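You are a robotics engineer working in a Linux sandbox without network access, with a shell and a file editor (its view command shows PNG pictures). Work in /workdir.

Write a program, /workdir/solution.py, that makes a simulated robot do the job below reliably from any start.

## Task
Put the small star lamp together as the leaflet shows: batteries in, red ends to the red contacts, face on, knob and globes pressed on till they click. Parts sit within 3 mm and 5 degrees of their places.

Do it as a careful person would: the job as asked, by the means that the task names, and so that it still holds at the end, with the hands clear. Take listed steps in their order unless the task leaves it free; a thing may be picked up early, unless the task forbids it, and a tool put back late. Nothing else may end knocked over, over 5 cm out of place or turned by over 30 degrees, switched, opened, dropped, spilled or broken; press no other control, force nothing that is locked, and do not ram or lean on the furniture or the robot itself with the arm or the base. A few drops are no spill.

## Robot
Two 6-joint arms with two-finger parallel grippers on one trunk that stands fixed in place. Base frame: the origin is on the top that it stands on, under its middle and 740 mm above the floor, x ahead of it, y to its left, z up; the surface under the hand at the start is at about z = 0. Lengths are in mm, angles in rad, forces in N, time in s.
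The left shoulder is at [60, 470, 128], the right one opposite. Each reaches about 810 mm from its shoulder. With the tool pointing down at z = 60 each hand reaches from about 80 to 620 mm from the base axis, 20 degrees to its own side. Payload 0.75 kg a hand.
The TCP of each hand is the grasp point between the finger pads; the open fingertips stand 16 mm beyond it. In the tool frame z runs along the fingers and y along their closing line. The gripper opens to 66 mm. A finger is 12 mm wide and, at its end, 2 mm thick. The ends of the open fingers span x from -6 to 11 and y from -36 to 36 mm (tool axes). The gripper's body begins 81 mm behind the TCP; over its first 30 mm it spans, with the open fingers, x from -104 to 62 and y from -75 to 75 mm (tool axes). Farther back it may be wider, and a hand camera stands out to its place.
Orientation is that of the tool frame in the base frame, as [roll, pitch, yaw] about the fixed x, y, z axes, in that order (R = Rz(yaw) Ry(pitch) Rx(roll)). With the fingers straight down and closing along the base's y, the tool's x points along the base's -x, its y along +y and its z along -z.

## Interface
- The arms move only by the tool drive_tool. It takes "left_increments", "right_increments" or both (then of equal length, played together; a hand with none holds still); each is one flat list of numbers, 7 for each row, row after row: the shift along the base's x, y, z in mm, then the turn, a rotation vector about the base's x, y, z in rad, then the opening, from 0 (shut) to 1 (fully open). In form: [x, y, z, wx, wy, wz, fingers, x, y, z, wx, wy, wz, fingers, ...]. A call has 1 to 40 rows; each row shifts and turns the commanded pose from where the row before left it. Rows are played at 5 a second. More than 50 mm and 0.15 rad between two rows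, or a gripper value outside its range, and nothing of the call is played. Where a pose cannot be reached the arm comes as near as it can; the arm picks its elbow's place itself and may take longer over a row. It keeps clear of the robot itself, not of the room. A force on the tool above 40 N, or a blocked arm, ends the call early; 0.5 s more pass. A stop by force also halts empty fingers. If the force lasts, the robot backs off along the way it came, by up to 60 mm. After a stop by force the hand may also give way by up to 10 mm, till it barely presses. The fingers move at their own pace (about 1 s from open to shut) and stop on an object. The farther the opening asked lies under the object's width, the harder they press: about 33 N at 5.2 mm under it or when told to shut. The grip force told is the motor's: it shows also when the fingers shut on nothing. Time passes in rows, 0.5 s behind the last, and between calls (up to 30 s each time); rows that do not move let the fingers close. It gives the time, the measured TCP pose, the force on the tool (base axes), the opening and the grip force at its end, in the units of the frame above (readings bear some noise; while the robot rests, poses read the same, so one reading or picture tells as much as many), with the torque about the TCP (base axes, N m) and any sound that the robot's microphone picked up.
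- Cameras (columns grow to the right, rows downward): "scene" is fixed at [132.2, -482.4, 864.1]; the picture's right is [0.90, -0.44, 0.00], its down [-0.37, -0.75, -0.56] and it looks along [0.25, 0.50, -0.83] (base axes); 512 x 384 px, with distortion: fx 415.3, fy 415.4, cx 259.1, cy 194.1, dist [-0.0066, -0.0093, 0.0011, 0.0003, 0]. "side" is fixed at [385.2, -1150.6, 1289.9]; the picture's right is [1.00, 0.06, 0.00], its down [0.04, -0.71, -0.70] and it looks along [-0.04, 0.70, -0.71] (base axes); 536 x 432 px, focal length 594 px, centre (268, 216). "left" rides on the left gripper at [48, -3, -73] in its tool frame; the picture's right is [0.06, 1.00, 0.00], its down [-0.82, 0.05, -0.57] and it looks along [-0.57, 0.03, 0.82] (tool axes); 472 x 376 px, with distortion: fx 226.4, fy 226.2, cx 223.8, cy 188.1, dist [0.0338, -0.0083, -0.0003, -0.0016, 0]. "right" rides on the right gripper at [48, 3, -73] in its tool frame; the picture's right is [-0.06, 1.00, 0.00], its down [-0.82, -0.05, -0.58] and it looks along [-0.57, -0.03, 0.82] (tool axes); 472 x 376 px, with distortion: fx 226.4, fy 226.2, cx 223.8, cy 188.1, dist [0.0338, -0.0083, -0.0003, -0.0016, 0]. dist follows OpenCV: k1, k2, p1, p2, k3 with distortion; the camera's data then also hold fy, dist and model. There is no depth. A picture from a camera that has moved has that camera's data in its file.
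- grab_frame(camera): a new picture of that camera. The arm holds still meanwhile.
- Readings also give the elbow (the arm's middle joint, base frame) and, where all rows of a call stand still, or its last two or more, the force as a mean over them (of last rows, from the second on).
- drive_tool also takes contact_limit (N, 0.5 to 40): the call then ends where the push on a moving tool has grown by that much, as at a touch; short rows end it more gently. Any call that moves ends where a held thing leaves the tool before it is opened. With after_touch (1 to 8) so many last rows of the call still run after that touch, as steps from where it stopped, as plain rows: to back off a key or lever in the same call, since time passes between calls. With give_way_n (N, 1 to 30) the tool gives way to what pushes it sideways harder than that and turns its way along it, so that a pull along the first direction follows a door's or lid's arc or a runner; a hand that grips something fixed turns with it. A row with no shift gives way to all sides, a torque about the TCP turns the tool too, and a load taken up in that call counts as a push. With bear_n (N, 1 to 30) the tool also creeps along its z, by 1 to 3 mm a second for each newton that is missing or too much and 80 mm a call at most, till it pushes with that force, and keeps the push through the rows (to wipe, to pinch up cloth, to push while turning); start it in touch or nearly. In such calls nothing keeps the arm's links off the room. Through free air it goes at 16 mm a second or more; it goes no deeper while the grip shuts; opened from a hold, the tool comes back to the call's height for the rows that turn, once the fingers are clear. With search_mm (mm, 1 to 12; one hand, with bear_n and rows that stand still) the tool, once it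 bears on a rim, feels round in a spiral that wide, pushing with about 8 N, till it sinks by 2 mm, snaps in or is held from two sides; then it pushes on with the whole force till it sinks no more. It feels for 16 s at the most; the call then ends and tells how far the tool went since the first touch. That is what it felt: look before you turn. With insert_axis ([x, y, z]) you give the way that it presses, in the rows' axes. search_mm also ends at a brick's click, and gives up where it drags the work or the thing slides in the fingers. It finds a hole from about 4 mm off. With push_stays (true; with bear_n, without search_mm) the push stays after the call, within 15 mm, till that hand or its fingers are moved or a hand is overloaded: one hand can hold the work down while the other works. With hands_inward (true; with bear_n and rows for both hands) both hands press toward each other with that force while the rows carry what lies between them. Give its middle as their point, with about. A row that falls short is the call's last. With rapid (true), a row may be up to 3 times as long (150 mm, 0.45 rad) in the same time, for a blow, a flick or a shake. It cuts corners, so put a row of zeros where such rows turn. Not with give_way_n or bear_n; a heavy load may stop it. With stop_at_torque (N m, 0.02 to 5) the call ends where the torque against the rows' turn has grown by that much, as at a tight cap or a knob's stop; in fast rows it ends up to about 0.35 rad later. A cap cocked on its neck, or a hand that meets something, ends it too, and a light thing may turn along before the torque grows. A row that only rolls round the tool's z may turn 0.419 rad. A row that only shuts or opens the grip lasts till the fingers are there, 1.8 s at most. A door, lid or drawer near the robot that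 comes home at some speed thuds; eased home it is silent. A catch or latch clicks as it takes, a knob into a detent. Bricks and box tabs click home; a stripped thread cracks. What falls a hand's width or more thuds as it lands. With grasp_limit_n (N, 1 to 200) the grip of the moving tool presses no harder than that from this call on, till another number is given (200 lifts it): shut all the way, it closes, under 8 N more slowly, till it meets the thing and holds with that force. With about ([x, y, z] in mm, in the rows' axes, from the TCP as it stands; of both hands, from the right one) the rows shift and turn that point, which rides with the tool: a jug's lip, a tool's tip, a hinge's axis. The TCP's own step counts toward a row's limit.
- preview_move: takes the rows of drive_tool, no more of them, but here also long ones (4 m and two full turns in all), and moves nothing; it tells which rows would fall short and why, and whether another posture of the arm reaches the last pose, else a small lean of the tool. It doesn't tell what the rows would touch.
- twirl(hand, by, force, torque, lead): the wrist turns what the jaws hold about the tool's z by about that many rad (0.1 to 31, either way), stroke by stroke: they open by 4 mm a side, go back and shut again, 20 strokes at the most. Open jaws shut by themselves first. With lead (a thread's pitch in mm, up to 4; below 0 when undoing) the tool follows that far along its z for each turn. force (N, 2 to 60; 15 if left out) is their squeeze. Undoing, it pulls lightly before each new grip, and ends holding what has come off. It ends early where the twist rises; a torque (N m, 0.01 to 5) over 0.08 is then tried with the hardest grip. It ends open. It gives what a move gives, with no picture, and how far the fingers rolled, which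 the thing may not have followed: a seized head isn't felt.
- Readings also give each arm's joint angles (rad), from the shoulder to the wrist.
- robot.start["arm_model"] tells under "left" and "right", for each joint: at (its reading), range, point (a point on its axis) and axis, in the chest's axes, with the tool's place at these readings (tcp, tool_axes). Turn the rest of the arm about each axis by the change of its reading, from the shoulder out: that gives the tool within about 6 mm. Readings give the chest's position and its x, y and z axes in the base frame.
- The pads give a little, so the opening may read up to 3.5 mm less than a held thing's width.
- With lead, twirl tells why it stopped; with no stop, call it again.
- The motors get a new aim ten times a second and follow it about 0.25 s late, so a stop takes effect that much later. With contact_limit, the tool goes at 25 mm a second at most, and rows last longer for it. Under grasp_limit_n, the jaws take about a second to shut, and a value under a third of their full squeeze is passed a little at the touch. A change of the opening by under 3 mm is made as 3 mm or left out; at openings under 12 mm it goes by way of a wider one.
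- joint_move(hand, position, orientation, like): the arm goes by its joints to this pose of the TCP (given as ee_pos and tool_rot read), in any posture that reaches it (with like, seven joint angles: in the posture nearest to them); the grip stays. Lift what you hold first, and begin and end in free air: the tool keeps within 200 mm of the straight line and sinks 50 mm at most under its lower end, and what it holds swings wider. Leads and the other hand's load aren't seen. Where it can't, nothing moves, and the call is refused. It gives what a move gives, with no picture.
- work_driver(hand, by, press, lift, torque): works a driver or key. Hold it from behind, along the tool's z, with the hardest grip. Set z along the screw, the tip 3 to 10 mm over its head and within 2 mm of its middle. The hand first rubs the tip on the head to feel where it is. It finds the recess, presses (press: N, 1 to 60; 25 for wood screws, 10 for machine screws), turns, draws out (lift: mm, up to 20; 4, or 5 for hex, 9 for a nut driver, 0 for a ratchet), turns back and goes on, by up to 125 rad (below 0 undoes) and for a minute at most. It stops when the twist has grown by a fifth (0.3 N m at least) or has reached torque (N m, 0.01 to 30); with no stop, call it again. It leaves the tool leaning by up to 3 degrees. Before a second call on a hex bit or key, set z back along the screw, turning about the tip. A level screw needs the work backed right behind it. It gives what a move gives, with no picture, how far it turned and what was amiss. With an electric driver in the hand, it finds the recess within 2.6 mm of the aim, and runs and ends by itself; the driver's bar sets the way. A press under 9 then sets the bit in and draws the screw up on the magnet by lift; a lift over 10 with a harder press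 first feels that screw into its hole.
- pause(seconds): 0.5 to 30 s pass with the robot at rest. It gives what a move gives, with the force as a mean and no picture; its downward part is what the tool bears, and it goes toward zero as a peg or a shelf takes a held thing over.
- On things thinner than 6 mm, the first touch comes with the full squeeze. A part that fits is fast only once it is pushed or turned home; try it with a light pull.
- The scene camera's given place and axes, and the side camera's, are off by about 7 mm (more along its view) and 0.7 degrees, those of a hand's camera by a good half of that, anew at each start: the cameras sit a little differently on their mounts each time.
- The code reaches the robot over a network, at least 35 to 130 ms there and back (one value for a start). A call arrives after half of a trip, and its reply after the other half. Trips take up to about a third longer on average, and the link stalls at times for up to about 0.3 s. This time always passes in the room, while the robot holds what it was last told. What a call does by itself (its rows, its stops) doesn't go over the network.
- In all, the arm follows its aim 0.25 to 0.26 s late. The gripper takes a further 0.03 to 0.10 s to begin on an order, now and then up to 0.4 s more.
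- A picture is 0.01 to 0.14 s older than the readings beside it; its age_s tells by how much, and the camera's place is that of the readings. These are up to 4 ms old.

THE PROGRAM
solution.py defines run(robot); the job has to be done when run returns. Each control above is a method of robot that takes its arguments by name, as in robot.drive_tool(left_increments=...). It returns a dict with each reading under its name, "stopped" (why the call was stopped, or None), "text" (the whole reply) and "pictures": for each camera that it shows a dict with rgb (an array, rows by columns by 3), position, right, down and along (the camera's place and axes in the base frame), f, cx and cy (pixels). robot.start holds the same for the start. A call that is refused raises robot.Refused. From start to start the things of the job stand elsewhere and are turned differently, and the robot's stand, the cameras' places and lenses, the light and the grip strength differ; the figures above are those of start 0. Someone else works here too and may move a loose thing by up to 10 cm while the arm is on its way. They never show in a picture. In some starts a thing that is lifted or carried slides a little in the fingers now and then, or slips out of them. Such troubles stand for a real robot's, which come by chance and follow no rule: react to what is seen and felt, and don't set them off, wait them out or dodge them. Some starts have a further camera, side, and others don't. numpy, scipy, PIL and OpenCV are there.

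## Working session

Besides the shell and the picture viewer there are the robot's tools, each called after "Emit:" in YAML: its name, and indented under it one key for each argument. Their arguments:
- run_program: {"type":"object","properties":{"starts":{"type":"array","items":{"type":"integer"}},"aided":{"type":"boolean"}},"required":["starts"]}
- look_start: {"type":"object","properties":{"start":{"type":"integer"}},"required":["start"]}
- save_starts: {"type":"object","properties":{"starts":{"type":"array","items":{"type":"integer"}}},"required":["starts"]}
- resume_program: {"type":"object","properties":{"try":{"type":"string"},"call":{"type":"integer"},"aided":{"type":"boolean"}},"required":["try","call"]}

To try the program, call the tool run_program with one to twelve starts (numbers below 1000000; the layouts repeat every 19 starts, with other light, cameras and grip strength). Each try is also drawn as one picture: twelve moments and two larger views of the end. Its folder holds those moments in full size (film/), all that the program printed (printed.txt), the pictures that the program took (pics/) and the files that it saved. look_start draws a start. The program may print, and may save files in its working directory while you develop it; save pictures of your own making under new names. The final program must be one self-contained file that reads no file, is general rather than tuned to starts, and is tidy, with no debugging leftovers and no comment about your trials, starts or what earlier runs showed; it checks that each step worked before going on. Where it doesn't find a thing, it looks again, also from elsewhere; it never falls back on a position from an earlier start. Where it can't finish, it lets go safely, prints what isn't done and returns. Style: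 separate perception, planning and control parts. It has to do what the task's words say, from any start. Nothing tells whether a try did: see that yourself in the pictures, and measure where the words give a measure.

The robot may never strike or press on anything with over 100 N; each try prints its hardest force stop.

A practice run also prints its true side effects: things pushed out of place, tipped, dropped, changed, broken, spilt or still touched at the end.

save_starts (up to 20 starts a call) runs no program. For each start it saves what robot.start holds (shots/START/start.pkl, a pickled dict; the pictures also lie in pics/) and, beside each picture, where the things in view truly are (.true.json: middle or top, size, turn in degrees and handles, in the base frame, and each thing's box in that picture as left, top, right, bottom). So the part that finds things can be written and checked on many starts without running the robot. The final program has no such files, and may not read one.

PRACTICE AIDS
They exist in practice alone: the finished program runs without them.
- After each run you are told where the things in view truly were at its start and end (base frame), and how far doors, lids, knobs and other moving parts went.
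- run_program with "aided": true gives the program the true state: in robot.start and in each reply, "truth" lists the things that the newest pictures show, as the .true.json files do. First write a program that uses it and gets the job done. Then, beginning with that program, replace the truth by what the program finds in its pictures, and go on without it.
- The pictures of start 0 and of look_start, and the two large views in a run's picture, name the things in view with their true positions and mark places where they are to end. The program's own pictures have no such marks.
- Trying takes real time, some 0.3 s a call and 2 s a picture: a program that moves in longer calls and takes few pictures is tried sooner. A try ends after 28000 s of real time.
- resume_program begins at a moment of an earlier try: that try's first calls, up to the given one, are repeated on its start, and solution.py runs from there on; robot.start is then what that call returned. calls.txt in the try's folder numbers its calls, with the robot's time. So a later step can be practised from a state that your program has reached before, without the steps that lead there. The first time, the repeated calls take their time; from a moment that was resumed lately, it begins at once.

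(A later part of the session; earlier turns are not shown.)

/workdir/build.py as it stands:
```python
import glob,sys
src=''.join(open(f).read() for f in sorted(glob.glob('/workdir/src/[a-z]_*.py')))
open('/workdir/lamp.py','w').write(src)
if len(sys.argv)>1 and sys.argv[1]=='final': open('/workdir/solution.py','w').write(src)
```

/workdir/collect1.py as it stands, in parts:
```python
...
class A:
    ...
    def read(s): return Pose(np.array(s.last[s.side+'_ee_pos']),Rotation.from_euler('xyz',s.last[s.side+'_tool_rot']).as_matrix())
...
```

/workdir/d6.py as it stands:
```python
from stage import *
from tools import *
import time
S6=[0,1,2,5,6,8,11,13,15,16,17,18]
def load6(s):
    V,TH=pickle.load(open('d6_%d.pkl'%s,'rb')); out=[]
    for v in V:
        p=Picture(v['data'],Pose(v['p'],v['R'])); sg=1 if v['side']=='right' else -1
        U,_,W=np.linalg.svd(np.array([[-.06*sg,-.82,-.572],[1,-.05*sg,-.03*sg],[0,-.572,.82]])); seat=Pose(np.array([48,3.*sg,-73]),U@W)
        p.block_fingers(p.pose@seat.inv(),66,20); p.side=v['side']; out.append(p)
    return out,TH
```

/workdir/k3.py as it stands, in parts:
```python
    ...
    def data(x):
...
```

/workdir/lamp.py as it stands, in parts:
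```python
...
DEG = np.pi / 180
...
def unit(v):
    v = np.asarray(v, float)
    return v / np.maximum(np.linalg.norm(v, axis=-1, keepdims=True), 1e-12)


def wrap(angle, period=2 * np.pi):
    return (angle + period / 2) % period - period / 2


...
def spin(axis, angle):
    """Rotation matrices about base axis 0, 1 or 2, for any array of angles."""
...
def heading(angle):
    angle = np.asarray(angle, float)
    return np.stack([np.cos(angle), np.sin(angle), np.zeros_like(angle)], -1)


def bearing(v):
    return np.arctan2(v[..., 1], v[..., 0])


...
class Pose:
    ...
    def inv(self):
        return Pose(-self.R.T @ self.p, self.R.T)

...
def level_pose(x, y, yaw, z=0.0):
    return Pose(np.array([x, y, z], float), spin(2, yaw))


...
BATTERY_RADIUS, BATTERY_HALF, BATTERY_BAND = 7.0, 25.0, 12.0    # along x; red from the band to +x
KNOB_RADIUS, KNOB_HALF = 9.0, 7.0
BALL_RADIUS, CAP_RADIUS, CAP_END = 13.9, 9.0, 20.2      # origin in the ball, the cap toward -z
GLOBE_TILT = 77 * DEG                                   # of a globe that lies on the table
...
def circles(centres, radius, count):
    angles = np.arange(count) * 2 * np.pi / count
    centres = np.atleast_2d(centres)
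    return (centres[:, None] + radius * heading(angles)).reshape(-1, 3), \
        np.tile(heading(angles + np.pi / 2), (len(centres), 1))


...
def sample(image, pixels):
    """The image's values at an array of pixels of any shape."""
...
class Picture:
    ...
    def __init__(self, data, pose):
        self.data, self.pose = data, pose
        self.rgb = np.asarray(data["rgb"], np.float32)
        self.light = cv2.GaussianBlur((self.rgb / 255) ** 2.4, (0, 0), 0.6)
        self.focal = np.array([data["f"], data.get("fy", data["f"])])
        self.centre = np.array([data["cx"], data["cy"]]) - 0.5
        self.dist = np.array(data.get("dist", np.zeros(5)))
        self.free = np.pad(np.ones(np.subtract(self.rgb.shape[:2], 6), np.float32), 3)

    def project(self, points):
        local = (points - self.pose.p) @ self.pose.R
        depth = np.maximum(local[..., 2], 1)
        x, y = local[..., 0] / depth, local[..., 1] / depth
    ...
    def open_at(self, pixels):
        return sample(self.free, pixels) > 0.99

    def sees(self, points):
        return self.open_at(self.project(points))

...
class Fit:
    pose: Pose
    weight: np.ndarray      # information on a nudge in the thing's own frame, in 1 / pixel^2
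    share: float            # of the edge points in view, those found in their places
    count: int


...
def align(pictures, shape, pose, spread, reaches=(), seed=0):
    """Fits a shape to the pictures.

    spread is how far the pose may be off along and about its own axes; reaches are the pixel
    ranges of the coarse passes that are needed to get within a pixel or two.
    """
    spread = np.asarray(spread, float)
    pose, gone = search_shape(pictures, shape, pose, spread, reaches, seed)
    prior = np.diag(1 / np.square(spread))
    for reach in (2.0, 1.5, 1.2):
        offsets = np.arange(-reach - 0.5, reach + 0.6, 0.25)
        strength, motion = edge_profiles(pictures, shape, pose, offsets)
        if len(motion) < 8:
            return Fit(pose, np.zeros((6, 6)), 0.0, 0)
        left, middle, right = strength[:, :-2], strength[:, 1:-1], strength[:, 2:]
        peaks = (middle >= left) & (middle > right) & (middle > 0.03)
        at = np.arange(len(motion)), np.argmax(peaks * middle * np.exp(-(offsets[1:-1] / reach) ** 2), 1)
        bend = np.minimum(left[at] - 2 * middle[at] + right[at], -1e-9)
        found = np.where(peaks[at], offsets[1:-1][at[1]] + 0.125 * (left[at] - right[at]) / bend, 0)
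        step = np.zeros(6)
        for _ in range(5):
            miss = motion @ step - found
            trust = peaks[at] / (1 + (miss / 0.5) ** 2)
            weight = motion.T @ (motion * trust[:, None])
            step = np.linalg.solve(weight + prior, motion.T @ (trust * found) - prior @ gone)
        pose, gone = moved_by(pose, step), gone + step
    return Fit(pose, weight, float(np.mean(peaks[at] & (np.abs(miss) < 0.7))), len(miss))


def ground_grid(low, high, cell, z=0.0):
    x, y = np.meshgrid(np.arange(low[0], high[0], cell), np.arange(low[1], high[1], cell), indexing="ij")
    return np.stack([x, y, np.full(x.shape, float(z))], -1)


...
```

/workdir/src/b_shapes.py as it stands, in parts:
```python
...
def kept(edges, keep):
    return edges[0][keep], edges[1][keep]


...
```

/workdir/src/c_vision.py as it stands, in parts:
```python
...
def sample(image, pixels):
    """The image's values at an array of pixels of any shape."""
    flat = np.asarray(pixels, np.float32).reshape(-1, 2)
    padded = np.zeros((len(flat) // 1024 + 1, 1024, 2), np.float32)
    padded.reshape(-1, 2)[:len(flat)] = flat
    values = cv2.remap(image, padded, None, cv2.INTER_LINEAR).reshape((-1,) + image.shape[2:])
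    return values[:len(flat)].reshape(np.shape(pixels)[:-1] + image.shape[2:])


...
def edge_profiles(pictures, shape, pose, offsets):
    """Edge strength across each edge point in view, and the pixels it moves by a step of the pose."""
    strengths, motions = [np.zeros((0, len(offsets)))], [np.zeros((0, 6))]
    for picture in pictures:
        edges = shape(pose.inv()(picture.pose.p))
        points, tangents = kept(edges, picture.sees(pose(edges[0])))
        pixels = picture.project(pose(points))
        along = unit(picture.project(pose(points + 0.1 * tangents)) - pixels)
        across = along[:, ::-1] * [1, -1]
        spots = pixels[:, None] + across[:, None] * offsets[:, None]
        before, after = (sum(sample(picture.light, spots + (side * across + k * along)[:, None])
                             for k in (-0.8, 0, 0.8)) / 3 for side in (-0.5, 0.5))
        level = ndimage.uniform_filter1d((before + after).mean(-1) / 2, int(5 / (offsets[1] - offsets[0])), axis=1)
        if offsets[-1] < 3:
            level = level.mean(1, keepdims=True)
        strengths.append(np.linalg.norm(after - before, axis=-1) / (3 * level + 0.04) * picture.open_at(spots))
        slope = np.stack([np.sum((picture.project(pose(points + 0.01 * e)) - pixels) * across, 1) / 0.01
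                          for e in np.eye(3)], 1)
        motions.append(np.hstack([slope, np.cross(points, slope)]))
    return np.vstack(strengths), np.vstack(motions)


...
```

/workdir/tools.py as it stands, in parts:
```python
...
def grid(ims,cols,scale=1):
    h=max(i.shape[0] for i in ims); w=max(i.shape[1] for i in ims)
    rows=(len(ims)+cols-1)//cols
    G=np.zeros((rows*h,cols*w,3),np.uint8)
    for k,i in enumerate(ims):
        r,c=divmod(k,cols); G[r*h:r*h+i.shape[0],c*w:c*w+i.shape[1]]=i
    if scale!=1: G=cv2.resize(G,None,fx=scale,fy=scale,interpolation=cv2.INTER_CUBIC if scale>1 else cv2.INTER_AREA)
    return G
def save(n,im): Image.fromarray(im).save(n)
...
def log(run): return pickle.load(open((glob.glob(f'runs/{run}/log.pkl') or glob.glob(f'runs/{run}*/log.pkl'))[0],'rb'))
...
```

View /workdir/v/a.png

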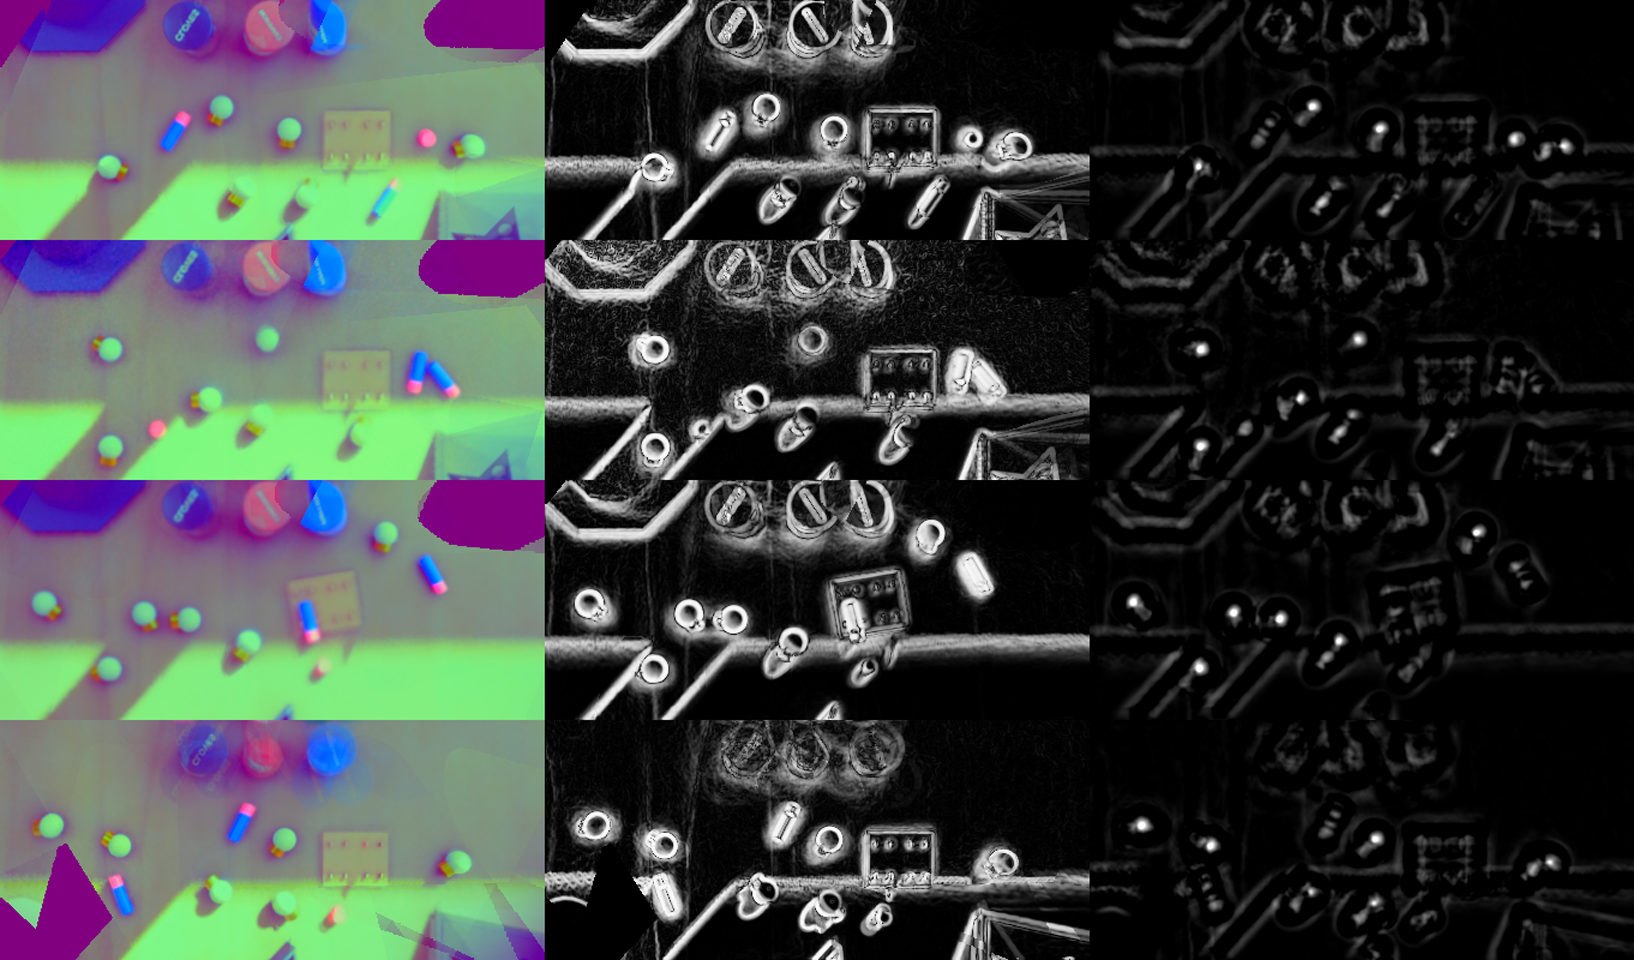

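```bash
cd /workdir && python3 - <<'EOF'
import re
s=open('src/c_vision.py').read()
s=s.replace('''        self.free = np.pad(np.ones(np.subtract(self.rgb.shape[:2], 6), np.float32), 3)
''','''        self.free = np.pad(np.ones(np.subtract(self.rgb.shape[:2], 6), np.float32), 3)
        logs = np.log(cv2.GaussianBlur(self.rgb, (0, 0), 0.7) + 8)
        self.raw_paint = np.dstack([logs[..., 0] - logs[..., 1], logs[..., 2] - logs[..., 1], logs.mean(-1)])
        self.paint = None
''')
s=s.replace('''    share: float            # of the edge points in view, those found in their places
''','''    share: float            # of the edge points in view, those found in their places
    strength: float         # the same, with each point counted by how distinct its edge is
''')
s=s.replace("return Fit(pose, np.zeros((6, 6)), 0.0, 0)","return Fit(pose, np.zeros((6, 6)), 0.0, 0.0, 0)")
s=s.replace("    return Fit(pose, weight, float(np.mean(peaks[at] & (np.abs(miss) < 0.7))), len(miss))","""    met = peaks[at] & (np.abs(miss) < 0.7)
    return Fit(pose, weight, met.mean(), np.mean(met * middle[at] / (middle[at] + 0.08)), len(miss))""")
open('src/c_vision.py','w').write(s)
EOF
cat > src/c_where.py <<'EOF'


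# ======================================================================
# Perception: finding the loose parts
# ======================================================================

class Palette:
    """One camera's idea of the table's colour at each brightness.

    A picture's paint has three layers: how much redder and how much bluer than the table each
    pixel is, and how much brighter than the table's shaded part, all as logarithms.
    """

    def __init__(self):
        self.samples = np.zeros((0, 3))
        self.levels = self.hues = None

    @staticmethod
    def _on_table(picture, image):
        pixels = picture.project(ground_grid((30, -500), (600, 560), 8))
        return sample(image, pixels[picture.open_at(pixels)])

    def learn(self, picture):
        self.samples = np.vstack([self.samples, self._on_table(picture, picture.raw_paint)])
        warmth, level = self.samples[:, 0] - self.samples[:, 1], self.samples[:, 2]
        wood = self.samples[(level > 5.2) | (warmth > 0.5 * np.percentile(warmth[level < max(5.2, level.min() + 0.1)], 70))]
        bins = [(level, wood[np.abs(wood[:, 2] - level) < 0.06, :2]) for level in np.arange(3.9, 5.6, 0.06)]
        self.levels = [level for level, hues in bins if len(hues) > 20]
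        self.hues = np.array([np.median(hues, 0) for _, hues in bins if len(hues) > 20])

    def apply(self, picture):
        paint = picture.raw_paint.copy()
        for k in (0, 1):
            paint[..., k] -= np.interp(paint[..., 2], self.levels, self.hues[:, k])
        seen = self._on_table(picture, paint)
        levels = seen[like_table(seen), 2]
        paint[..., 2] -= min(np.percentile(levels, 30), 5.0) if len(levels) > 50 else 4.8
        picture.paint = paint


def coolness(paint):
    return paint[..., 1] - paint[..., 0]


def like_table(paint):
    return (coolness(paint) < 0.11) & (np.abs(paint[..., 0] - 0.01) < 0.11) & (paint[..., 1] > -0.22)


def view_worth(picture, points):
    """How good a picture is for these points: near, from above and unblocked."""
    sight = picture.pose.p - points
    distance = np.linalg.norm(sight, axis=-1)
    return picture.sees(points) * np.clip(sight[..., 2] / distance, 0, 1) ** 6 * (250 / distance) ** 2


def best_views(pictures, point, radius, count=4):
    around = circles(point, radius, 6)[0]
    worths = [np.mean(view_worth(picture, around)) * picture.sees(around).mean() ** 2 for picture in pictures]
    return [pictures[k] for k in np.argsort(worths)[::-1][:count] if worths[k] > 0.02]


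class Mosaic:
    """The pictures' paint and edge directions, laid on a level plane and averaged."""

    def __init__(self, pictures, low, high, z, cell=1.5):
        self.cell, self.points = cell, ground_grid(low, high, cell, z)
        self.worth, paint, edges = 0.02, 0, 0
        for picture in pictures:
            worth = cv2.erode(view_worth(picture, self.points).astype(np.float32), np.ones((3, 3)))
            layer = sample(picture.paint, picture.project(self.points))
            slope = (cv2.Sobel(layer, -1, 0, 1) + 1j * cv2.Sobel(layer, -1, 1, 0)) * [0.09, 0.09, 0.125]
            doubled = np.sum(slope ** 2, -1)
            edges = edges + worth * doubled / (np.abs(doubled) + 0.03 ** 2)
            paint, self.worth = paint + worth[..., None] * layer, self.worth + worth
        self.paint, self.edges = paint / self.worth[..., None], edges / self.worth

    def patch(self, reach):
        half = int(reach / self.cell + 1) * self.cell
        return ground_grid((-half, -half), (half + 0.1, half + 0.1), self.cell)

    @staticmethod
    def mean(layer, mask):
        return cv2.filter2D(np.float32(layer), -1, np.float32(mask / np.abs(mask).sum()))

    def peaks(self, scores, least, apart, most):
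        """Points and first indices of the highest scores, a stack of layers."""
        best, found = scores.max(0), []
        while len(found) < most and best.max() > least:
            at = np.unravel_index(best.argmax(), best.shape)
            found.append((self.points[at], scores[(slice(None), *at)].argmax()))
            best[np.linalg.norm(self.points - self.points[at], axis=-1) < apart] = -np.inf
        return found


@dataclass(eq=False)
class Part:
    kind: str
    pose: Pose
    score: float = 1.0


def paint_at(pictures, points, normals=None, hidden=None):
    """The paint at those points that the pictures show, one row each."""
    rows = [np.zeros((0, 3))]
    for picture in pictures:
        shown = picture.sees(points)
        if normals is not None:
            shown &= np.sum(unit(picture.pose.p - points) * normals, -1) > 0.3
        if hidden is not None:
            shown &= ~hidden(picture.pose.p)
        rows.append(sample(picture.paint, picture.project(points[shown])))
    return np.vstack(rows)


def typical(values):
    return float(np.median(values)) if len(values) >= 3 else 0.0


def judge_battery(pictures, fit):
    blue, red = (paint_at(pictures, fit.pose([[x, y, 6] for x in xs for y in (-3, 0, 3)]))
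                 for xs in (range(-20, 9, 4), (16, 19, 22)))
    return min(fit.strength / 0.3, typical(coolness(blue)) / 0.25, typical(red[:, 0]) / 0.12)


def judge_knob(pictures, fit):
    top = paint_at(pictures, fit.pose.p + circles(5 * Z, 5, 8)[0])
    beside = paint_at(pictures, fit.pose.p + circles(0 * Z, 19, 12)[0])
    return min(fit.strength / 0.3, (typical(top[:, 0]) - typical(beside[:, 0])) / 0.12, 2 + 10 * typical(top[:, 1]))


def cap_paint(pictures, pose):
    local, _ = circles(np.outer([-13, -15.5, -18], Z), CAP_RADIUS, 20)
    points = pose(local)

    def behind_ball(eye):
        sight, arm = unit(eye - points), pose.p - points
        return (np.sum(arm * sight, 1) > 0) & (np.linalg.norm(np.cross(arm, sight), axis=1) < BALL_RADIUS + 1)

    return paint_at(pictures, points, unit(local * [1, 1, 0]) @ pose.R.T, behind_ball)


def brassiness(paint):
    return float(np.mean(np.clip(-paint[:, 1], 0, 0.4))) if len(paint) >= 3 else 0.0


def judge_globe(pictures, fit):
    ball = paint_at(pictures, fit.pose.p + np.vstack([circles(0 * Z, radius, 10)[0] for radius in (4, 8)]))
    if len(ball) < 10:
        return 0.0
    white = np.mean((ball[:, 2] > 0.15) & (np.abs(ball[:, 0]) < 0.2) & (np.abs(ball[:, 1]) < 0.25))
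    cap = cap_paint(pictures, fit.pose)
    brass = brassiness(cap) / 0.1 if len(cap) >= 6 else fit.strength / 0.35
    return min(fit.strength / 0.22, white / 0.6, brass)


def lying_globe(point, cap_bearing):
    return Pose(np.array(point, float), spin(2, cap_bearing) @ spin(1, -GLOBE_TILT))


def measure(kind, pictures, pose, spread=2.0, reaches=(5,)):
    """Fits a part that rests about at this pose; a score over 1 means that it is there."""
    shape, judge, turns = {"battery": (battery_shape, judge_battery, [1e-3, 0.03, 0.1]),
                           "knob": (knob_shape, judge_knob, [1e-3] * 3),
                           "globe": (globe_shape, judge_globe, [0.15, 0.02, 1e-3])}[kind]
    if kind == "globe" and pose.R[2, 2] > 0.9:
        turns = [1e-3] * 3
    pictures = best_views(pictures, pose.p, 22)
    fit = align(pictures, shape, pose, [spread] * 3 + turns, reaches)
    return Part(kind, fit.pose, judge(pictures, fit) if fit.count else 0.0)


def battery_guesses(mosaic):
    yaws, scores = np.arange(24) * 15 * DEG, []
    for yaw in yaws:
        x, y, _ = np.moveaxis(mosaic.patch(32) @ spin(2, yaw), -1, 0)
        body, tip = (x > -22) & (x < 9), (x > 14) & (x < 24)
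        blue, red = (mosaic.mean(layer, along & (np.abs(y) < 4.5)) - mosaic.mean(layer, along & (np.abs(np.abs(y) - 13) < 3))
                     for layer, along in ((coolness(mosaic.paint), body), (mosaic.paint[..., 0], tip)))
        scores.append(np.sqrt(np.maximum(blue, 0) * np.maximum(red, 0)))
    return [level_pose(*p[:2], yaws[k], p[2] - 3) for p, k in mosaic.peaks(np.array(scores), 0.08, 14, 6)]


def knob_guesses(mosaic):
    patch, red = mosaic.patch(24), mosaic.paint[..., 0]
    beside = np.max([mosaic.mean(red, np.linalg.norm(patch - 18 * heading(k * np.pi / 4), axis=-1) < 5)
                     for k in range(8)], 0)
    score = mosaic.mean(red, np.linalg.norm(patch, axis=-1) < 8) - beside
    return [level_pose(*p[:2], 0, p[2] - 3) for p, _ in mosaic.peaks(score[None], 0.05, 14, 6)]


def globe_guesses(mosaic, pictures):
    patch = mosaic.patch(21)
    ring = np.exp(-0.5 * np.square((np.linalg.norm(patch, axis=-1) - BALL_RADIUS - 0.4) / 1.2))
    score = sum(mosaic.mean(part(mosaic.edges), ring * part(np.exp(2j * bearing(patch))))
                for part in (np.real, np.imag)) * 2 / np.pi
    for point, _ in mosaic.peaks(score[None], 0.13, 6, 40):
        views = best_views(pictures, point, 22)
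        lying = max((lying_globe(point, k * 15 * DEG) for k in range(24)), key=lambda p: brassiness(cap_paint(views, p)))
        yield lying
        yield level_pose(*point[:2], 0, point[2] + CAP_END - BALL_RADIUS)


def find_parts(pictures, low, high, floor=0.0):
    """The batteries, knobs and globes that rest at this height between two corners, best first."""
    flat, high_up = (Mosaic(pictures, low, high, floor + z) for z in (10, BALL_RADIUS))
    guesses = {"battery": battery_guesses(flat), "knob": knob_guesses(flat), "globe": globe_guesses(high_up, pictures)}
    parts = []
    for kind, poses in guesses.items():
        for part in sorted((measure(kind, pictures, pose) for pose in poses), key=lambda part: -part.score):
            ends = [other.pose([[x, 0, 0] for x in ((-18, 0, 18) if other.kind == "battery" else (0,))]) for other in parts]
            gap = 22 if kind == "globe" else 11
            if part.score > LEAST and all(np.linalg.norm((end - part.pose.p)[:, :2], axis=1).min() > gap for end in ends):
                parts.append(part)
    return parts
EOF
python3 build.py; cat > an27.py <<'EOF'
from d6 import *
import lamp; lamp.LEAST=.6
def prep(s,n=10):
    P,TH=load6(s); P=[p for p in P if p.side=='right'][:n]; pal=Palette()
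    for p in P: pal.learn(p)
    for p in P: pal.apply(p)
    return P,TH
KN={'battery':'battery','dimmer knob':'knob','lamp globe':'globe'}
if __name__=='__main__':
  for s in S6:
    P,TH=prep(s); yc=[t for t in TH if 'case' in t['name']][0]['centre'][1]; t0=time.time()
    F=find_parts(P,(-30,yc-420),(660,yc-100)); T=[t for t in TH if t['name'] in KN]; used=set(); good=[]; bad=[]
    for f in F:
        c=f.pose([0,0,-3.2]) if f.kind=='globe' else f.pose.p
        k=min(range(len(T)),key=lambda k:np.linalg.norm(T[k]['centre']-c)+1e3*(KN[T[k]['name']]!=f.kind)); t=T[k]; d=np.linalg.norm(t['centre']-c)
        if d<6 and KN[t['name']]==f.kind:
            used.add(k); a=0
            if f.kind=='battery': a=wrap(f.pose.yaw-t['yaw']*DEG)/DEG
            if f.kind=='globe': a=wrap(bearing(-f.pose.R[:,2])-t['yaw']*DEG-np.pi/2)/DEG if t['tilt']>40 and f.pose.R[2,2]<.7 else 0 if t['tilt']<40 and f.pose.R[2,2]>.7 else 999
            good.append('%s%.1f'%(f.kind[0],f.score)+('(d%.0f a%.0f)'%(d,a) if d>2.5 or abs(a)>8 else ''))
        else: bad.append('%s%.1f@%d,%d,%d'%(f.kind[0],f.score,*c))
    print(s,'%.1fs'%(time.time()-t0),*good,'| FALSE',*bad,'| MISSED',[(t['name'],t['centre']) for k,t in enumerate(T) if k not in used])
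EOF
python3 an27.py
```

```text
0 5.4s b1.4 b0.9 k1.2 g1.7 g1.7 g1.7 g1.7 g1.3(d4 a999) | FALSE g0.6@265,-168,10 | MISSED [('lamp globe', [282.0, -191.0, 13.0])]
1 4.1s b2.0 b1.5 k0.9 g1.7 g1.7 g1.7 g1.7 g1.7 g1.7 | FALSE k0.8@310,-290,4 g0.7@82,-111,16 | MISSED []
2 4.4s b1.6 g1.7 g1.7 g1.7 g1.7 g1.7 g0.6 | FALSE b1.0@303,-205,0 g0.7@90,-212,14 | MISSED [('battery', [306.0, -208.0, 7.0]), ('dimmer knob', [491.0, -188.0, 7.0])]
5 3.8s b1.7 b1.3 k1.2 g1.7 g1.7 g1.7 g1.7 g1.5 g1.0 | FALSE g0.6@320,-80,11 | MISSED []
6 4.3s b1.5 b1.5 k1.1 g1.7 g1.7 g1.7 g1.7 g1.7 g1.7 | FALSE | MISSED []
8 4.7s b1.3 b1.2 k0.8 g1.7 g1.7 g1.7 g1.7 g1.7 g1.7(d4 a999) | FALSE g0.6@271,-200,11 | MISSED []
11 5.1s b1.3 b1.1 k1.3 g1.7 g1.7 g1.7 g1.7 g0.8 | FALSE g0.7@451,-174,18 g0.6@80,-208,12 | MISSED [('lamp globe', [468.0, -183.0, 13.0])]
13 4.9s b2.1 b2.1 k0.9 g1.7 g1.7 g1.7 g1.7 g1.7 g1.5 | FALSE | MISSED []
15 5.1s b1.7 b0.7 k1.1 g1.7 g1.7 g1.7 g1.7 g1.7 g1.5 | FALSE g0.7@84,-158,15 | MISSED []
16 3.9s b1.8 b1.4 k1.1 g1.7 g1.7 g1.7 g1.7 g1.7(d4 a-3) g1.5 | FALSE g0.8@534,-87,21 g0.8@212,-53,10 | MISSED []
17 5.0s b1.8 b1.6 k1.3 g1.7 g1.7 g1.7 g1.7(d4 a999) g1.7(d6 a999) g1.3(d4 a999) | FALSE | MISSED []
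18 5.1s b1.4 b1.4 k1.1 g1.7 g1.7(d1 a-17) g1.7 g1.6 g1.1 | FALSE b0.6@518,-247,6 k0.6@234,-450,8 g0.9@85,-210,14 g0.7@288,-182,10 | MISSED [('lamp globe', [314.0, -305.0, 17.0])]
```

```bash
cd /workdir && cat > an28.py <<'EOF'
from an27 import *
import lamp
def feats(kind,pictures,fit):
    if kind=='battery':
        blue, red = (paint_at(pictures, fit.pose([[x, y, 6] for x in xs for y in (-3, 0, 3)])) for xs in (range(-20, 9, 4), (16, 19, 22)))
        return fit.strength,typical(coolness(blue)),typical(red[:,0]),typical(red[:,1])
    if kind=='knob':
        top = paint_at(pictures, fit.pose.p + circles(5 * Z, 5, 8)[0]); beside = paint_at(pictures, fit.pose.p + circles(0 * Z, 19, 12)[0])
        return fit.strength,typical(top[:,0]),typical(beside[:,0]),typical(top[:,1])
    ball = paint_at(pictures, fit.pose.p + np.vstack([circles(0 * Z, radius, 10)[0] for radius in (4, 8)])); cap=cap_paint(pictures,fit.pose)
    return fit.strength,np.mean((ball[:, 2] > 0.15) & (np.abs(ball[:, 0]) < 0.2) & (np.abs(ball[:, 1]) < 0.25)),brassiness(cap),len(cap)/100
ims=[]; np.set_printoptions(precision=2)
for s,kind,c,yaw,up in [(0,'battery',(467,-183,7),-55,0),(2,'battery',(306,-208,7),-144,0),(2,'knob',(491,-188,7),0,0),(8,'knob',None,0,0),(0,'globe',(282,-191,13),32,0),(11,'globe',(468,-183,13),None,0),(18,'globe',(314,-305,17),0,1),(18,'globe',(85,-210,14),0,1)]:
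    P,TH=prep(s)
    if c is None: c=[t for t in TH if 'knob' in t['name']][0]['centre']
    c=np.array(c,float)
    if yaw is None: yaw=min(TH,key=lambda t:np.linalg.norm(t['centre']-c))['yaw']
    pose=level_pose(*c[:2],yaw*DEG,7) if kind!='globe' else level_pose(*c[:2],0,20.2) if up else lying_globe(c-3.1*heading((yaw+90)*DEG)+Z,(yaw+90)*DEG)
    V=best_views(P,c,22); shape={'battery':battery_shape,'knob':knob_shape,'globe':globe_shape}[kind]
    f=align(V,shape,pose,[2]*3+[1e-3]*3,(5,)); print(s,kind,f.pose.p-pose.p,round(f.share,2),np.array(feats(kind,V,f)))
    for p in (V+V)[:4]:
        u,v=p.project(f.pose.p).round().astype(int)
        a=cv2.resize(np.pad(p.data['rgb'],((30,30),(30,30),(0,0)))[v:v+60,u:u+60],None,fx=3.3,fy=3.3,interpolation=cv2.INTER_CUBIC)
        for d in (p.project(f.pose(shape(f.pose.inv()(p.pose.p))[0]))-[u-30,v-30]+.5)*3.3-.5: a[int(round(d[1])),int(round(d[0]))]=(0,160,0)
        ims.append(a)
save('v/a.png',grid(ims,8))
EOF
python3 an28.py
```

```text
0 battery [-0.78 -0.43 -0.5 ] 0.53 [0.27 0.26 0.11 0.07]
2 battery [ 0.75 -0.44 -0.38] 0.5 [0.32 0.09 0.08 0.04]
2 knob [0.58 0.12 0.63] 0.36 [ 0.24  0.    0.   -0.01]
8 knob [-0.05 -1.66  0.68] 0.42 [0.25 0.14 0.02 0.08]
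0 globe [-0.4  -0.7  -0.11] 0.67 [0.41 1.   0.33 0.93]
11 globe [-0.21  0.14 -0.04] 0.66 [0.43 1.   0.3  0.96]
18 globe [-0.19 -0.43  1.08] 0.84 [0.65 1.   0.03 0.19]
18 globe [ 1.49 -0.59 -1.18] 0.39 [0.2  1.   0.12 0.12]
```

View /workdir/v/a.png

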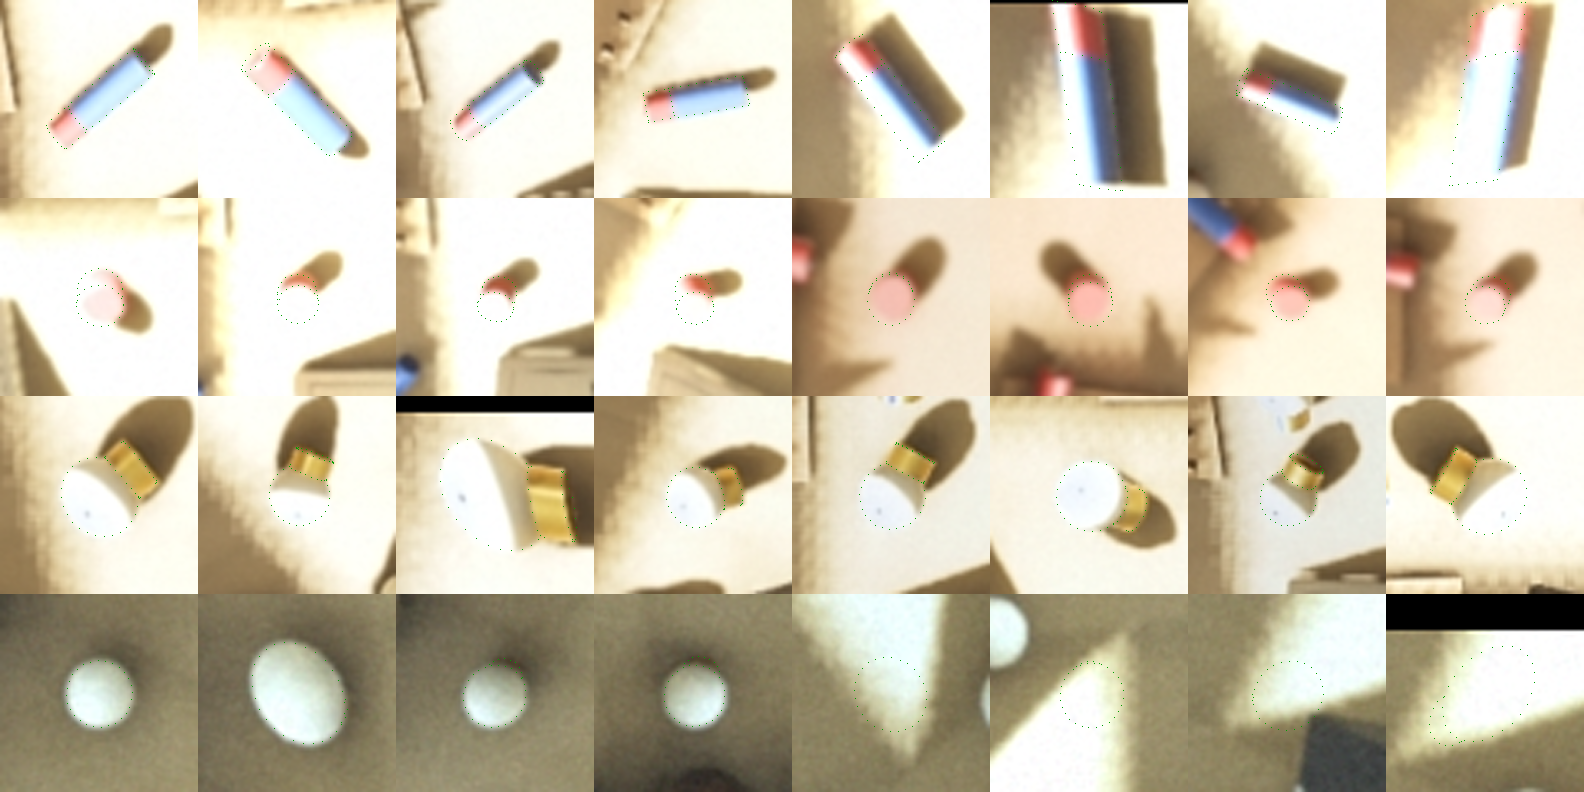

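```bash
cd /workdir && python3 - <<'EOF'
s=open('src/c_vision.py').read()
s=s.replace('''        logs = np.log(cv2.GaussianBlur(self.rgb, (0, 0), 0.7) + 8)
        self.raw_paint = np.dstack([logs[..., 0] - logs[..., 1], logs[..., 2] - logs[..., 1], logs.mean(-1)])
        self.paint = None
''','''        logs = np.log(cv2.GaussianBlur(self.rgb, (0, 0), 0.7) + 8)
        self.hues = np.dstack([logs[..., 0] - logs[..., 1], logs[..., 2] - logs[..., 1], logs.mean(-1)])
        self.paint = None       # see Palette
''')
s=s.replace('''        points, tangents = kept(edges, picture.sees(pose(edges[0])))
        pixels = picture.project(pose(points))
''','''        pixels = picture.project(pose(edges[0]))
        shown = picture.open_at(pixels)
        if offsets[-1] < 3:
            shown &= sample(picture.glare, pixels) < 0.5
        (points, tangents), pixels = kept(edges, shown), pixels[shown]
''')
s=s.replace('''        logs = np.log(cv2''','''        self.glare = cv2.erode(np.float32(self.light.min(-1) > 0.8), np.ones((3, 3)))
        logs = np.log(cv2''')
open('src/c_vision.py','w').write(s)
EOF
cat > src/c_where.py <<'EOF'


# ======================================================================
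# Perception: finding the loose parts
# ======================================================================

RED, BLUE, BRASS, WHITE, GREY, WOOD = range(6)      # the layers of a picture's paint


def ramp(value, low, high):
    return np.clip((value - low) / (high - low), 0, 1)


class Palette:
    """Learns the table's hue at each brightness for one camera, and tells colours against it.

    A layer of paint is 1 where a pixel has that colour, -1 where it hasn't, and 0 where glare
    has washed all colour out.
    """

    def __init__(self):
        self.samples = np.zeros((0, 3))

    @staticmethod
    def _on_table(picture, image):
        pixels = picture.project(ground_grid((30, -500), (600, 560), 8))
        return sample(image, pixels[picture.open_at(pixels)])

    def learn(self, picture):
        self.samples = np.vstack([self.samples, self._on_table(picture, picture.hues)])

    def _table_hues(self, brightness):
        warmth, level = self.samples[:, 0] - self.samples[:, 1], self.samples[:, 2]
        wood = self.samples[(level > 5.2) | (warmth > 0.5 * np.percentile(warmth, 80))]
        bins = {level: wood[np.abs(wood[:, 2] - level) < 0.06, :2] for level in np.arange(3.9, 5.6, 0.06)}
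        bins = {level: np.median(hues, 0) for level, hues in bins.items() if len(hues) > 20}
        return [np.interp(brightness, list(bins), hues) for hues in np.transpose(list(bins.values()))]

    def paint(self, picture):
        level = picture.hues[..., 2]
        redder, bluer = np.moveaxis(picture.hues[..., :2], -1, 0) - self._table_hues(level)
        gain = np.interp(level, [5.05, 5.33, 5.49, 5.57], [1, 0.75, 0.4, 0.25])
        cooler = bluer - redder
        wood = (cooler < 0.11) & (np.abs(redder - 0.01) < 0.11) & (bluer > -0.22)
        seen = self._on_table(picture, np.float32(np.dstack([level, wood])))
        seen = seen[seen[:, 1] > 0.9, 0]
        shade = min(np.percentile(seen, 30), 5.0) if len(seen) > 50 else 4.8
        layers = np.dstack([ramp((redder + 0.62 * bluer) / gain, 0.12, 0.3) * (redder > 0.03),
                            ramp(cooler / gain, 0.6, 0.9),
                            ramp(-bluer, 0.1, 0.28),
                            ramp(level - shade, 0.05, 0.25) * (np.abs(redder) < 0.2) * (np.abs(bluer - 0.05) < 0.3),
                            ramp(cooler / gain, 0.1, 0.25) * (cooler / gain < 0.9),
                            wood])
        picture.paint = np.float32(layers - (1 - layers) * ramp(level, 5.53, 5.38)[..., None])


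def view_worth(picture, points):
    """How good a picture is for these points: near, from above and unblocked."""
    sight = picture.pose.p - points
    distance = np.linalg.norm(sight, axis=-1)
    return picture.sees(points) * np.clip(sight[..., 2] / distance, 0, 1) ** 4 * (250 / distance) ** 2


def best_views(pictures, point, radius, count=4):
    around = circles(point, radius, 6)[0]
    worths = [np.mean(view_worth(picture, around)) * picture.sees(around).mean() ** 2 for picture in pictures]
    return [pictures[k] for k in np.argsort(worths)[::-1][:count] if worths[k] > 0.02]


class Mosaic:
    """The pictures' paint and edge directions, laid on a level plane and averaged."""

    def __init__(self, pictures, low, high, z, cell=1.5):
        self.cell, self.points = cell, ground_grid(low, high, cell, z)
        total, paint, edges = 0.02, 0, 0
        for picture in pictures:
            pixels = picture.project(self.points)
            worth = cv2.erode(np.float32(view_worth(picture, self.points)), np.ones((3, 3)))
            hues = sample(picture.hues, pixels)
            slope = (cv2.Sobel(hues, -1, 0, 1) + 1j * cv2.Sobel(hues, -1, 1, 0)) * np.float32([0.09, 0.09, 0.125])
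            doubled = np.sum(slope ** 2, -1)
            edges = edges + worth * doubled / (np.abs(doubled) + 0.03 ** 2)
            paint, total = paint + worth[..., None] * sample(picture.paint, pixels), total + worth
        self.paint, self.edges = np.moveaxis(paint / total[..., None], -1, 0), edges / total

    def patch(self, reach, yaw=0.0):
        """The cells round a point, in axes that are turned by yaw."""
        half = int(reach / self.cell + 1) * self.cell
        return ground_grid((-half, -half), (half + 0.1, half + 0.1), self.cell) @ spin(2, yaw)

    @staticmethod
    def mean(layer, mask):
        return cv2.filter2D(np.float32(layer), -1, np.float32(mask / np.abs(mask).sum()))

    def ring(self, radius):
        """How much of a circle of edges there is round each cell."""
        patch = self.patch(radius + 5)
        band = np.exp(2j * bearing(patch) - np.square((np.linalg.norm(patch, axis=-1) - radius) / 1.7))
        return sum(self.mean(part(self.edges), part(band)) for part in (np.real, np.imag)) * 2 / np.pi

    def peaks(self, scores, least, apart, most):
        """The places and layers of the highest values in a stack of scores."""
        scores, found = np.array(scores), []
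        best = scores.max(0)
        while len(found) < most and best.max() > least:
            i, j = np.unravel_index(best.argmax(), best.shape)
            found.append((self.points[i, j], scores[:, i, j].argmax()))
            best[np.linalg.norm(self.points - self.points[i, j], axis=-1) < apart] = -np.inf
        return found


def colour_share(pictures, pose, skin, layer, ball=0.0):
    """How far the skin (points and normals) shows in this colour, from 0 to 1; a ball may hide it."""
    points, normals, values = pose(skin[0]), skin[1] @ pose.R.T, [np.zeros(0)]
    for picture in pictures:
        sight, inward = unit(picture.pose.p - points), pose.p - points
        hidden = (np.sum(inward * sight, 1) > 0) & (np.linalg.norm(np.cross(inward, sight), axis=1) < ball)
        shown = picture.sees(points) & (np.sum(sight * normals, 1) > 0.3) & ~hidden
        values.append(sample(picture.paint, picture.project(points[shown]))[:, layer])
    values = np.concatenate(values)
    return np.maximum(values, 0).sum() / (np.abs(values).sum() + 0.05 * len(values) + 1)


def drum_skin(radius, heights, axes=np.eye(3), lid=None):
    points = circles(np.outer(heights, Z), radius, 18)[0]
    normals = unit(points * [1, 1, 0])
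    if lid is not None:
        top = np.vstack([circles(lid * Z, radius * share, 9)[0] for share in (0.3, 0.7)])
        points, normals = np.vstack([points, top]), np.vstack([normals, np.tile(Z, (len(top), 1))])
    return points @ axes.T, normals @ axes.T


BLUE_SKIN = drum_skin(BATTERY_RADIUS, np.arange(-22, 10, 5), spin(1, np.pi / 2))
RED_SKIN = drum_skin(BATTERY_RADIUS, (15, 18.5, 22), spin(1, np.pi / 2))
KNOB_SKIN = drum_skin(KNOB_RADIUS, (-4, 0, 4), lid=KNOB_HALF)
KNOB_HALO = circles(np.outer((-5, 5), Z), 17, 12)[0], np.tile(Z, (24, 1))
CAP_SKIN = drum_skin(CAP_RADIUS, (-13, -15.5, -18))
BALL_SKIN = (lambda ways: (BALL_RADIUS * ways, ways))(unit(drum_skin(1, (-0.3, 0.3, 1, 3))[0]))


def judge_battery(pictures, pose):
    return min(colour_share(pictures, pose, BLUE_SKIN, BLUE), colour_share(pictures, pose, RED_SKIN, RED))


def judge_knob(pictures, pose):
    return colour_share(pictures, pose, KNOB_SKIN, RED) * (1 - colour_share(pictures, pose, KNOB_HALO, RED))


def judge_globe(pictures, pose):
    brass = colour_share(pictures, pose, CAP_SKIN, BRASS, BALL_RADIUS + 1)
    return colour_share(pictures, pose, BALL_SKIN, WHITE) * (brass if pose.R[2, 2] < 0.9 else 0.55 + 0.1 * brass)


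@dataclass(eq=False)
class Part:
    kind: str
    pose: Pose
    score: float = 1.0


def lying_globe(point, cap_bearing):
    return Pose(np.array(point, float), spin(2, cap_bearing) @ spin(1, -GLOBE_TILT))


def measure(kind, pictures, pose, spread=2.5, reaches=(6,)):
    """Fits a part that rests about at this pose, and scores it by its edges and colours."""
    shape, judge, turns = {"battery": (battery_shape, judge_battery, [1e-3, 0.03, 0.1]),
                           "knob": (knob_shape, judge_knob, [1e-3] * 3),
                           "globe": (globe_shape, judge_globe, [0.15, 0.02, 1e-3])}[kind]
    if kind == "globe" and pose.R[2, 2] > 0.9:
        turns = [1e-3] * 3
    pictures = best_views(pictures, pose.p, 22)
    fit = align(pictures, shape, pose, [*np.abs(pose.R.T) @ [spread, spread, 1.2] + 1e-3, *turns], reaches)
    return Part(kind, fit.pose, fit.strength * judge(pictures, fit.pose))


def battery_guesses(mosaic):
    yaws, scores = np.arange(24) * 15 * DEG, []
    for yaw in yaws:
        x, y, _ = np.moveaxis(mosaic.patch(30, yaw), -1, 0)
        inside, beside = np.abs(y) < 6, np.abs(np.abs(y) - 13) < 3
        blue, red = (mosaic.mean(mosaic.paint[layer], along & inside)
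                     - mosaic.mean(np.maximum(mosaic.paint[layer], 0), along & beside)
                     for layer, along in ((BLUE, (x > -24) & (x < 11)), (RED, (x > 13) & (x < 24))))
        scores.append(np.minimum(blue, red) + 0.2 * (blue + red))
    return [level_pose(*p[:2], yaws[k], p[2] - 3) for p, k in mosaic.peaks(scores, 0.03, 6, 10)]


def knob_guesses(mosaic):
    radius = np.linalg.norm(mosaic.patch(24), axis=-1)
    score = (mosaic.mean(mosaic.paint[RED], radius < 8)
             - 2 * mosaic.mean(np.maximum(mosaic.paint[RED], 0), np.abs(radius - 19) < 3))
    return [level_pose(*p[:2], 0, p[2] - 3) for p, _ in mosaic.peaks([score], 0.03, 4, 12)]


def globe_guesses(mosaic):
    ball = mosaic.ring(BALL_RADIUS + 0.4) + 0.3 * (mosaic.mean(
        mosaic.paint[WHITE], np.linalg.norm(mosaic.patch(12), axis=-1) < 11) - 1)
    yaws = np.arange(24) * 15 * DEG
    caps = [mosaic.mean(mosaic.paint[BRASS], (np.abs(mosaic.patch(22, yaw) - 16 * X) < [4, 8, 1]).all(-1)) for yaw in yaws]
    return ([lying_globe(p, yaws[k]) for p, k in mosaic.peaks(ball + 0.4 * np.array(caps), 0.2, 6, 24)]
            + [level_pose(*p[:2], 0, p[2] + CAP_END - BALL_RADIUS) for p, _ in mosaic.peaks([ball], 0.15, 6, 16)])


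def find_parts(pictures, low, high, floor=0.0):
    """The batteries, knobs and globes that rest at this height between two corners, best first."""
    flat, higher = (Mosaic(pictures, low, high, floor + z) for z in (10, BALL_RADIUS))
    guesses = {"battery": battery_guesses(flat), "knob": knob_guesses(flat), "globe": globe_guesses(higher)}
    parts, taken = [], np.zeros((0, 3))
    for kind, poses in guesses.items():
        for part in sorted((measure(kind, pictures, pose) for pose in poses), key=lambda part: -part.score):
            gaps = np.linalg.norm((taken - part.pose.p)[:, :2], axis=1)
            if part.score > LEAST and (gaps > (20 if kind == "globe" else 11)).all():
                parts.append(part)
                taken = np.vstack([taken, part.pose(np.outer((-18, 0, 18) if kind == "battery" else (0,), X))])
    return parts
EOF
python3 - <<'EOF'
s=open('/workdir/src/c_vision.py').read()
s=s.replace('''    values = cv2.remap(image, padded, None, cv2.INTER_LINEAR).reshape((-1,) + image.shape[2:])''','''    values = cv2.remap(image, padded, None, cv2.INTER_LINEAR).reshape((-1,) + image.shape[2:])''')
open('/workdir/src/c_vision.py','w').write(s)
EOF
python3 build.py; sed -i 's/pal.apply/pal.paint/; s/LEAST=.6/LEAST=.06/; s/%s%.1f/%s%.2f/g' an27.py; python3 an27.py
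```

```text
0 2.9s b0.39 b0.06 k0.41 g0.60 g0.52 g0.51 g0.51 g0.43 g0.13(d5 a999) | FALSE g0.21@265,-168,10 g0.10@77,-206,16 | MISSED []
1 2.6s b0.42 b0.40 k0.30 g0.56 g0.56 g0.54 g0.54 g0.50 g0.43 | FALSE | MISSED []
2 3.1s b0.42 b0.24 k0.38 g0.49 g0.44 g0.40 g0.38 g0.36 g0.25 | FALSE k0.09@286,-208,6 | MISSED []
5 2.3s b0.44 b0.30 k0.35 g0.50 g0.50 g0.47 g0.34 g0.26(d4 a999) g0.17(d5 a999) | FALSE | MISSED []
6 2.4s b0.42 b0.32 k0.30 g0.54 g0.53 g0.49 g0.38 g0.34 g0.33 | FALSE | MISSED []
8 2.3s b0.30(d3 a1) b0.25 k0.22 g0.46 g0.38 g0.35 g0.33 g0.33 g0.22 | FALSE k0.08@311,-451,7 | MISSED []
11 2.5s b0.37 b0.31 k0.32 g0.55 g0.47 g0.45 g0.36 g0.35 g0.19(d5 a999) | FALSE g0.11@83,-205,15 | MISSED []
13 2.7s b0.52 b0.37 k0.27 g0.56 g0.54 g0.50 g0.48 g0.40 g0.23 | FALSE | MISSED []
15 3.0s b0.43 b0.12 k0.30 g0.46 g0.44 g0.43 g0.42 g0.28 g0.24 | FALSE | MISSED []
16 3.1s b0.47 b0.37 k0.27 g0.64 g0.60 g0.57 g0.48 g0.33(d4 a-3) g0.20(d6 a999) | FALSE g0.09@211,-55,16 | MISSED []
17 2.9s b0.29 k0.39 g0.57 g0.53 g0.52 g0.34(d3 a999) g0.30(d6 a999) g0.18(d4 a999) | FALSE k0.22@555,-137,7 | MISSED [('battery', [571.0, -136.0, 7.0])]
18 2.5s b0.35 b0.33 k0.33 g0.53 g0.45 g0.39 g0.35 g0.33 g0.18(d5 a999) | FALSE g0.11@86,-209,16 | MISSED []
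```

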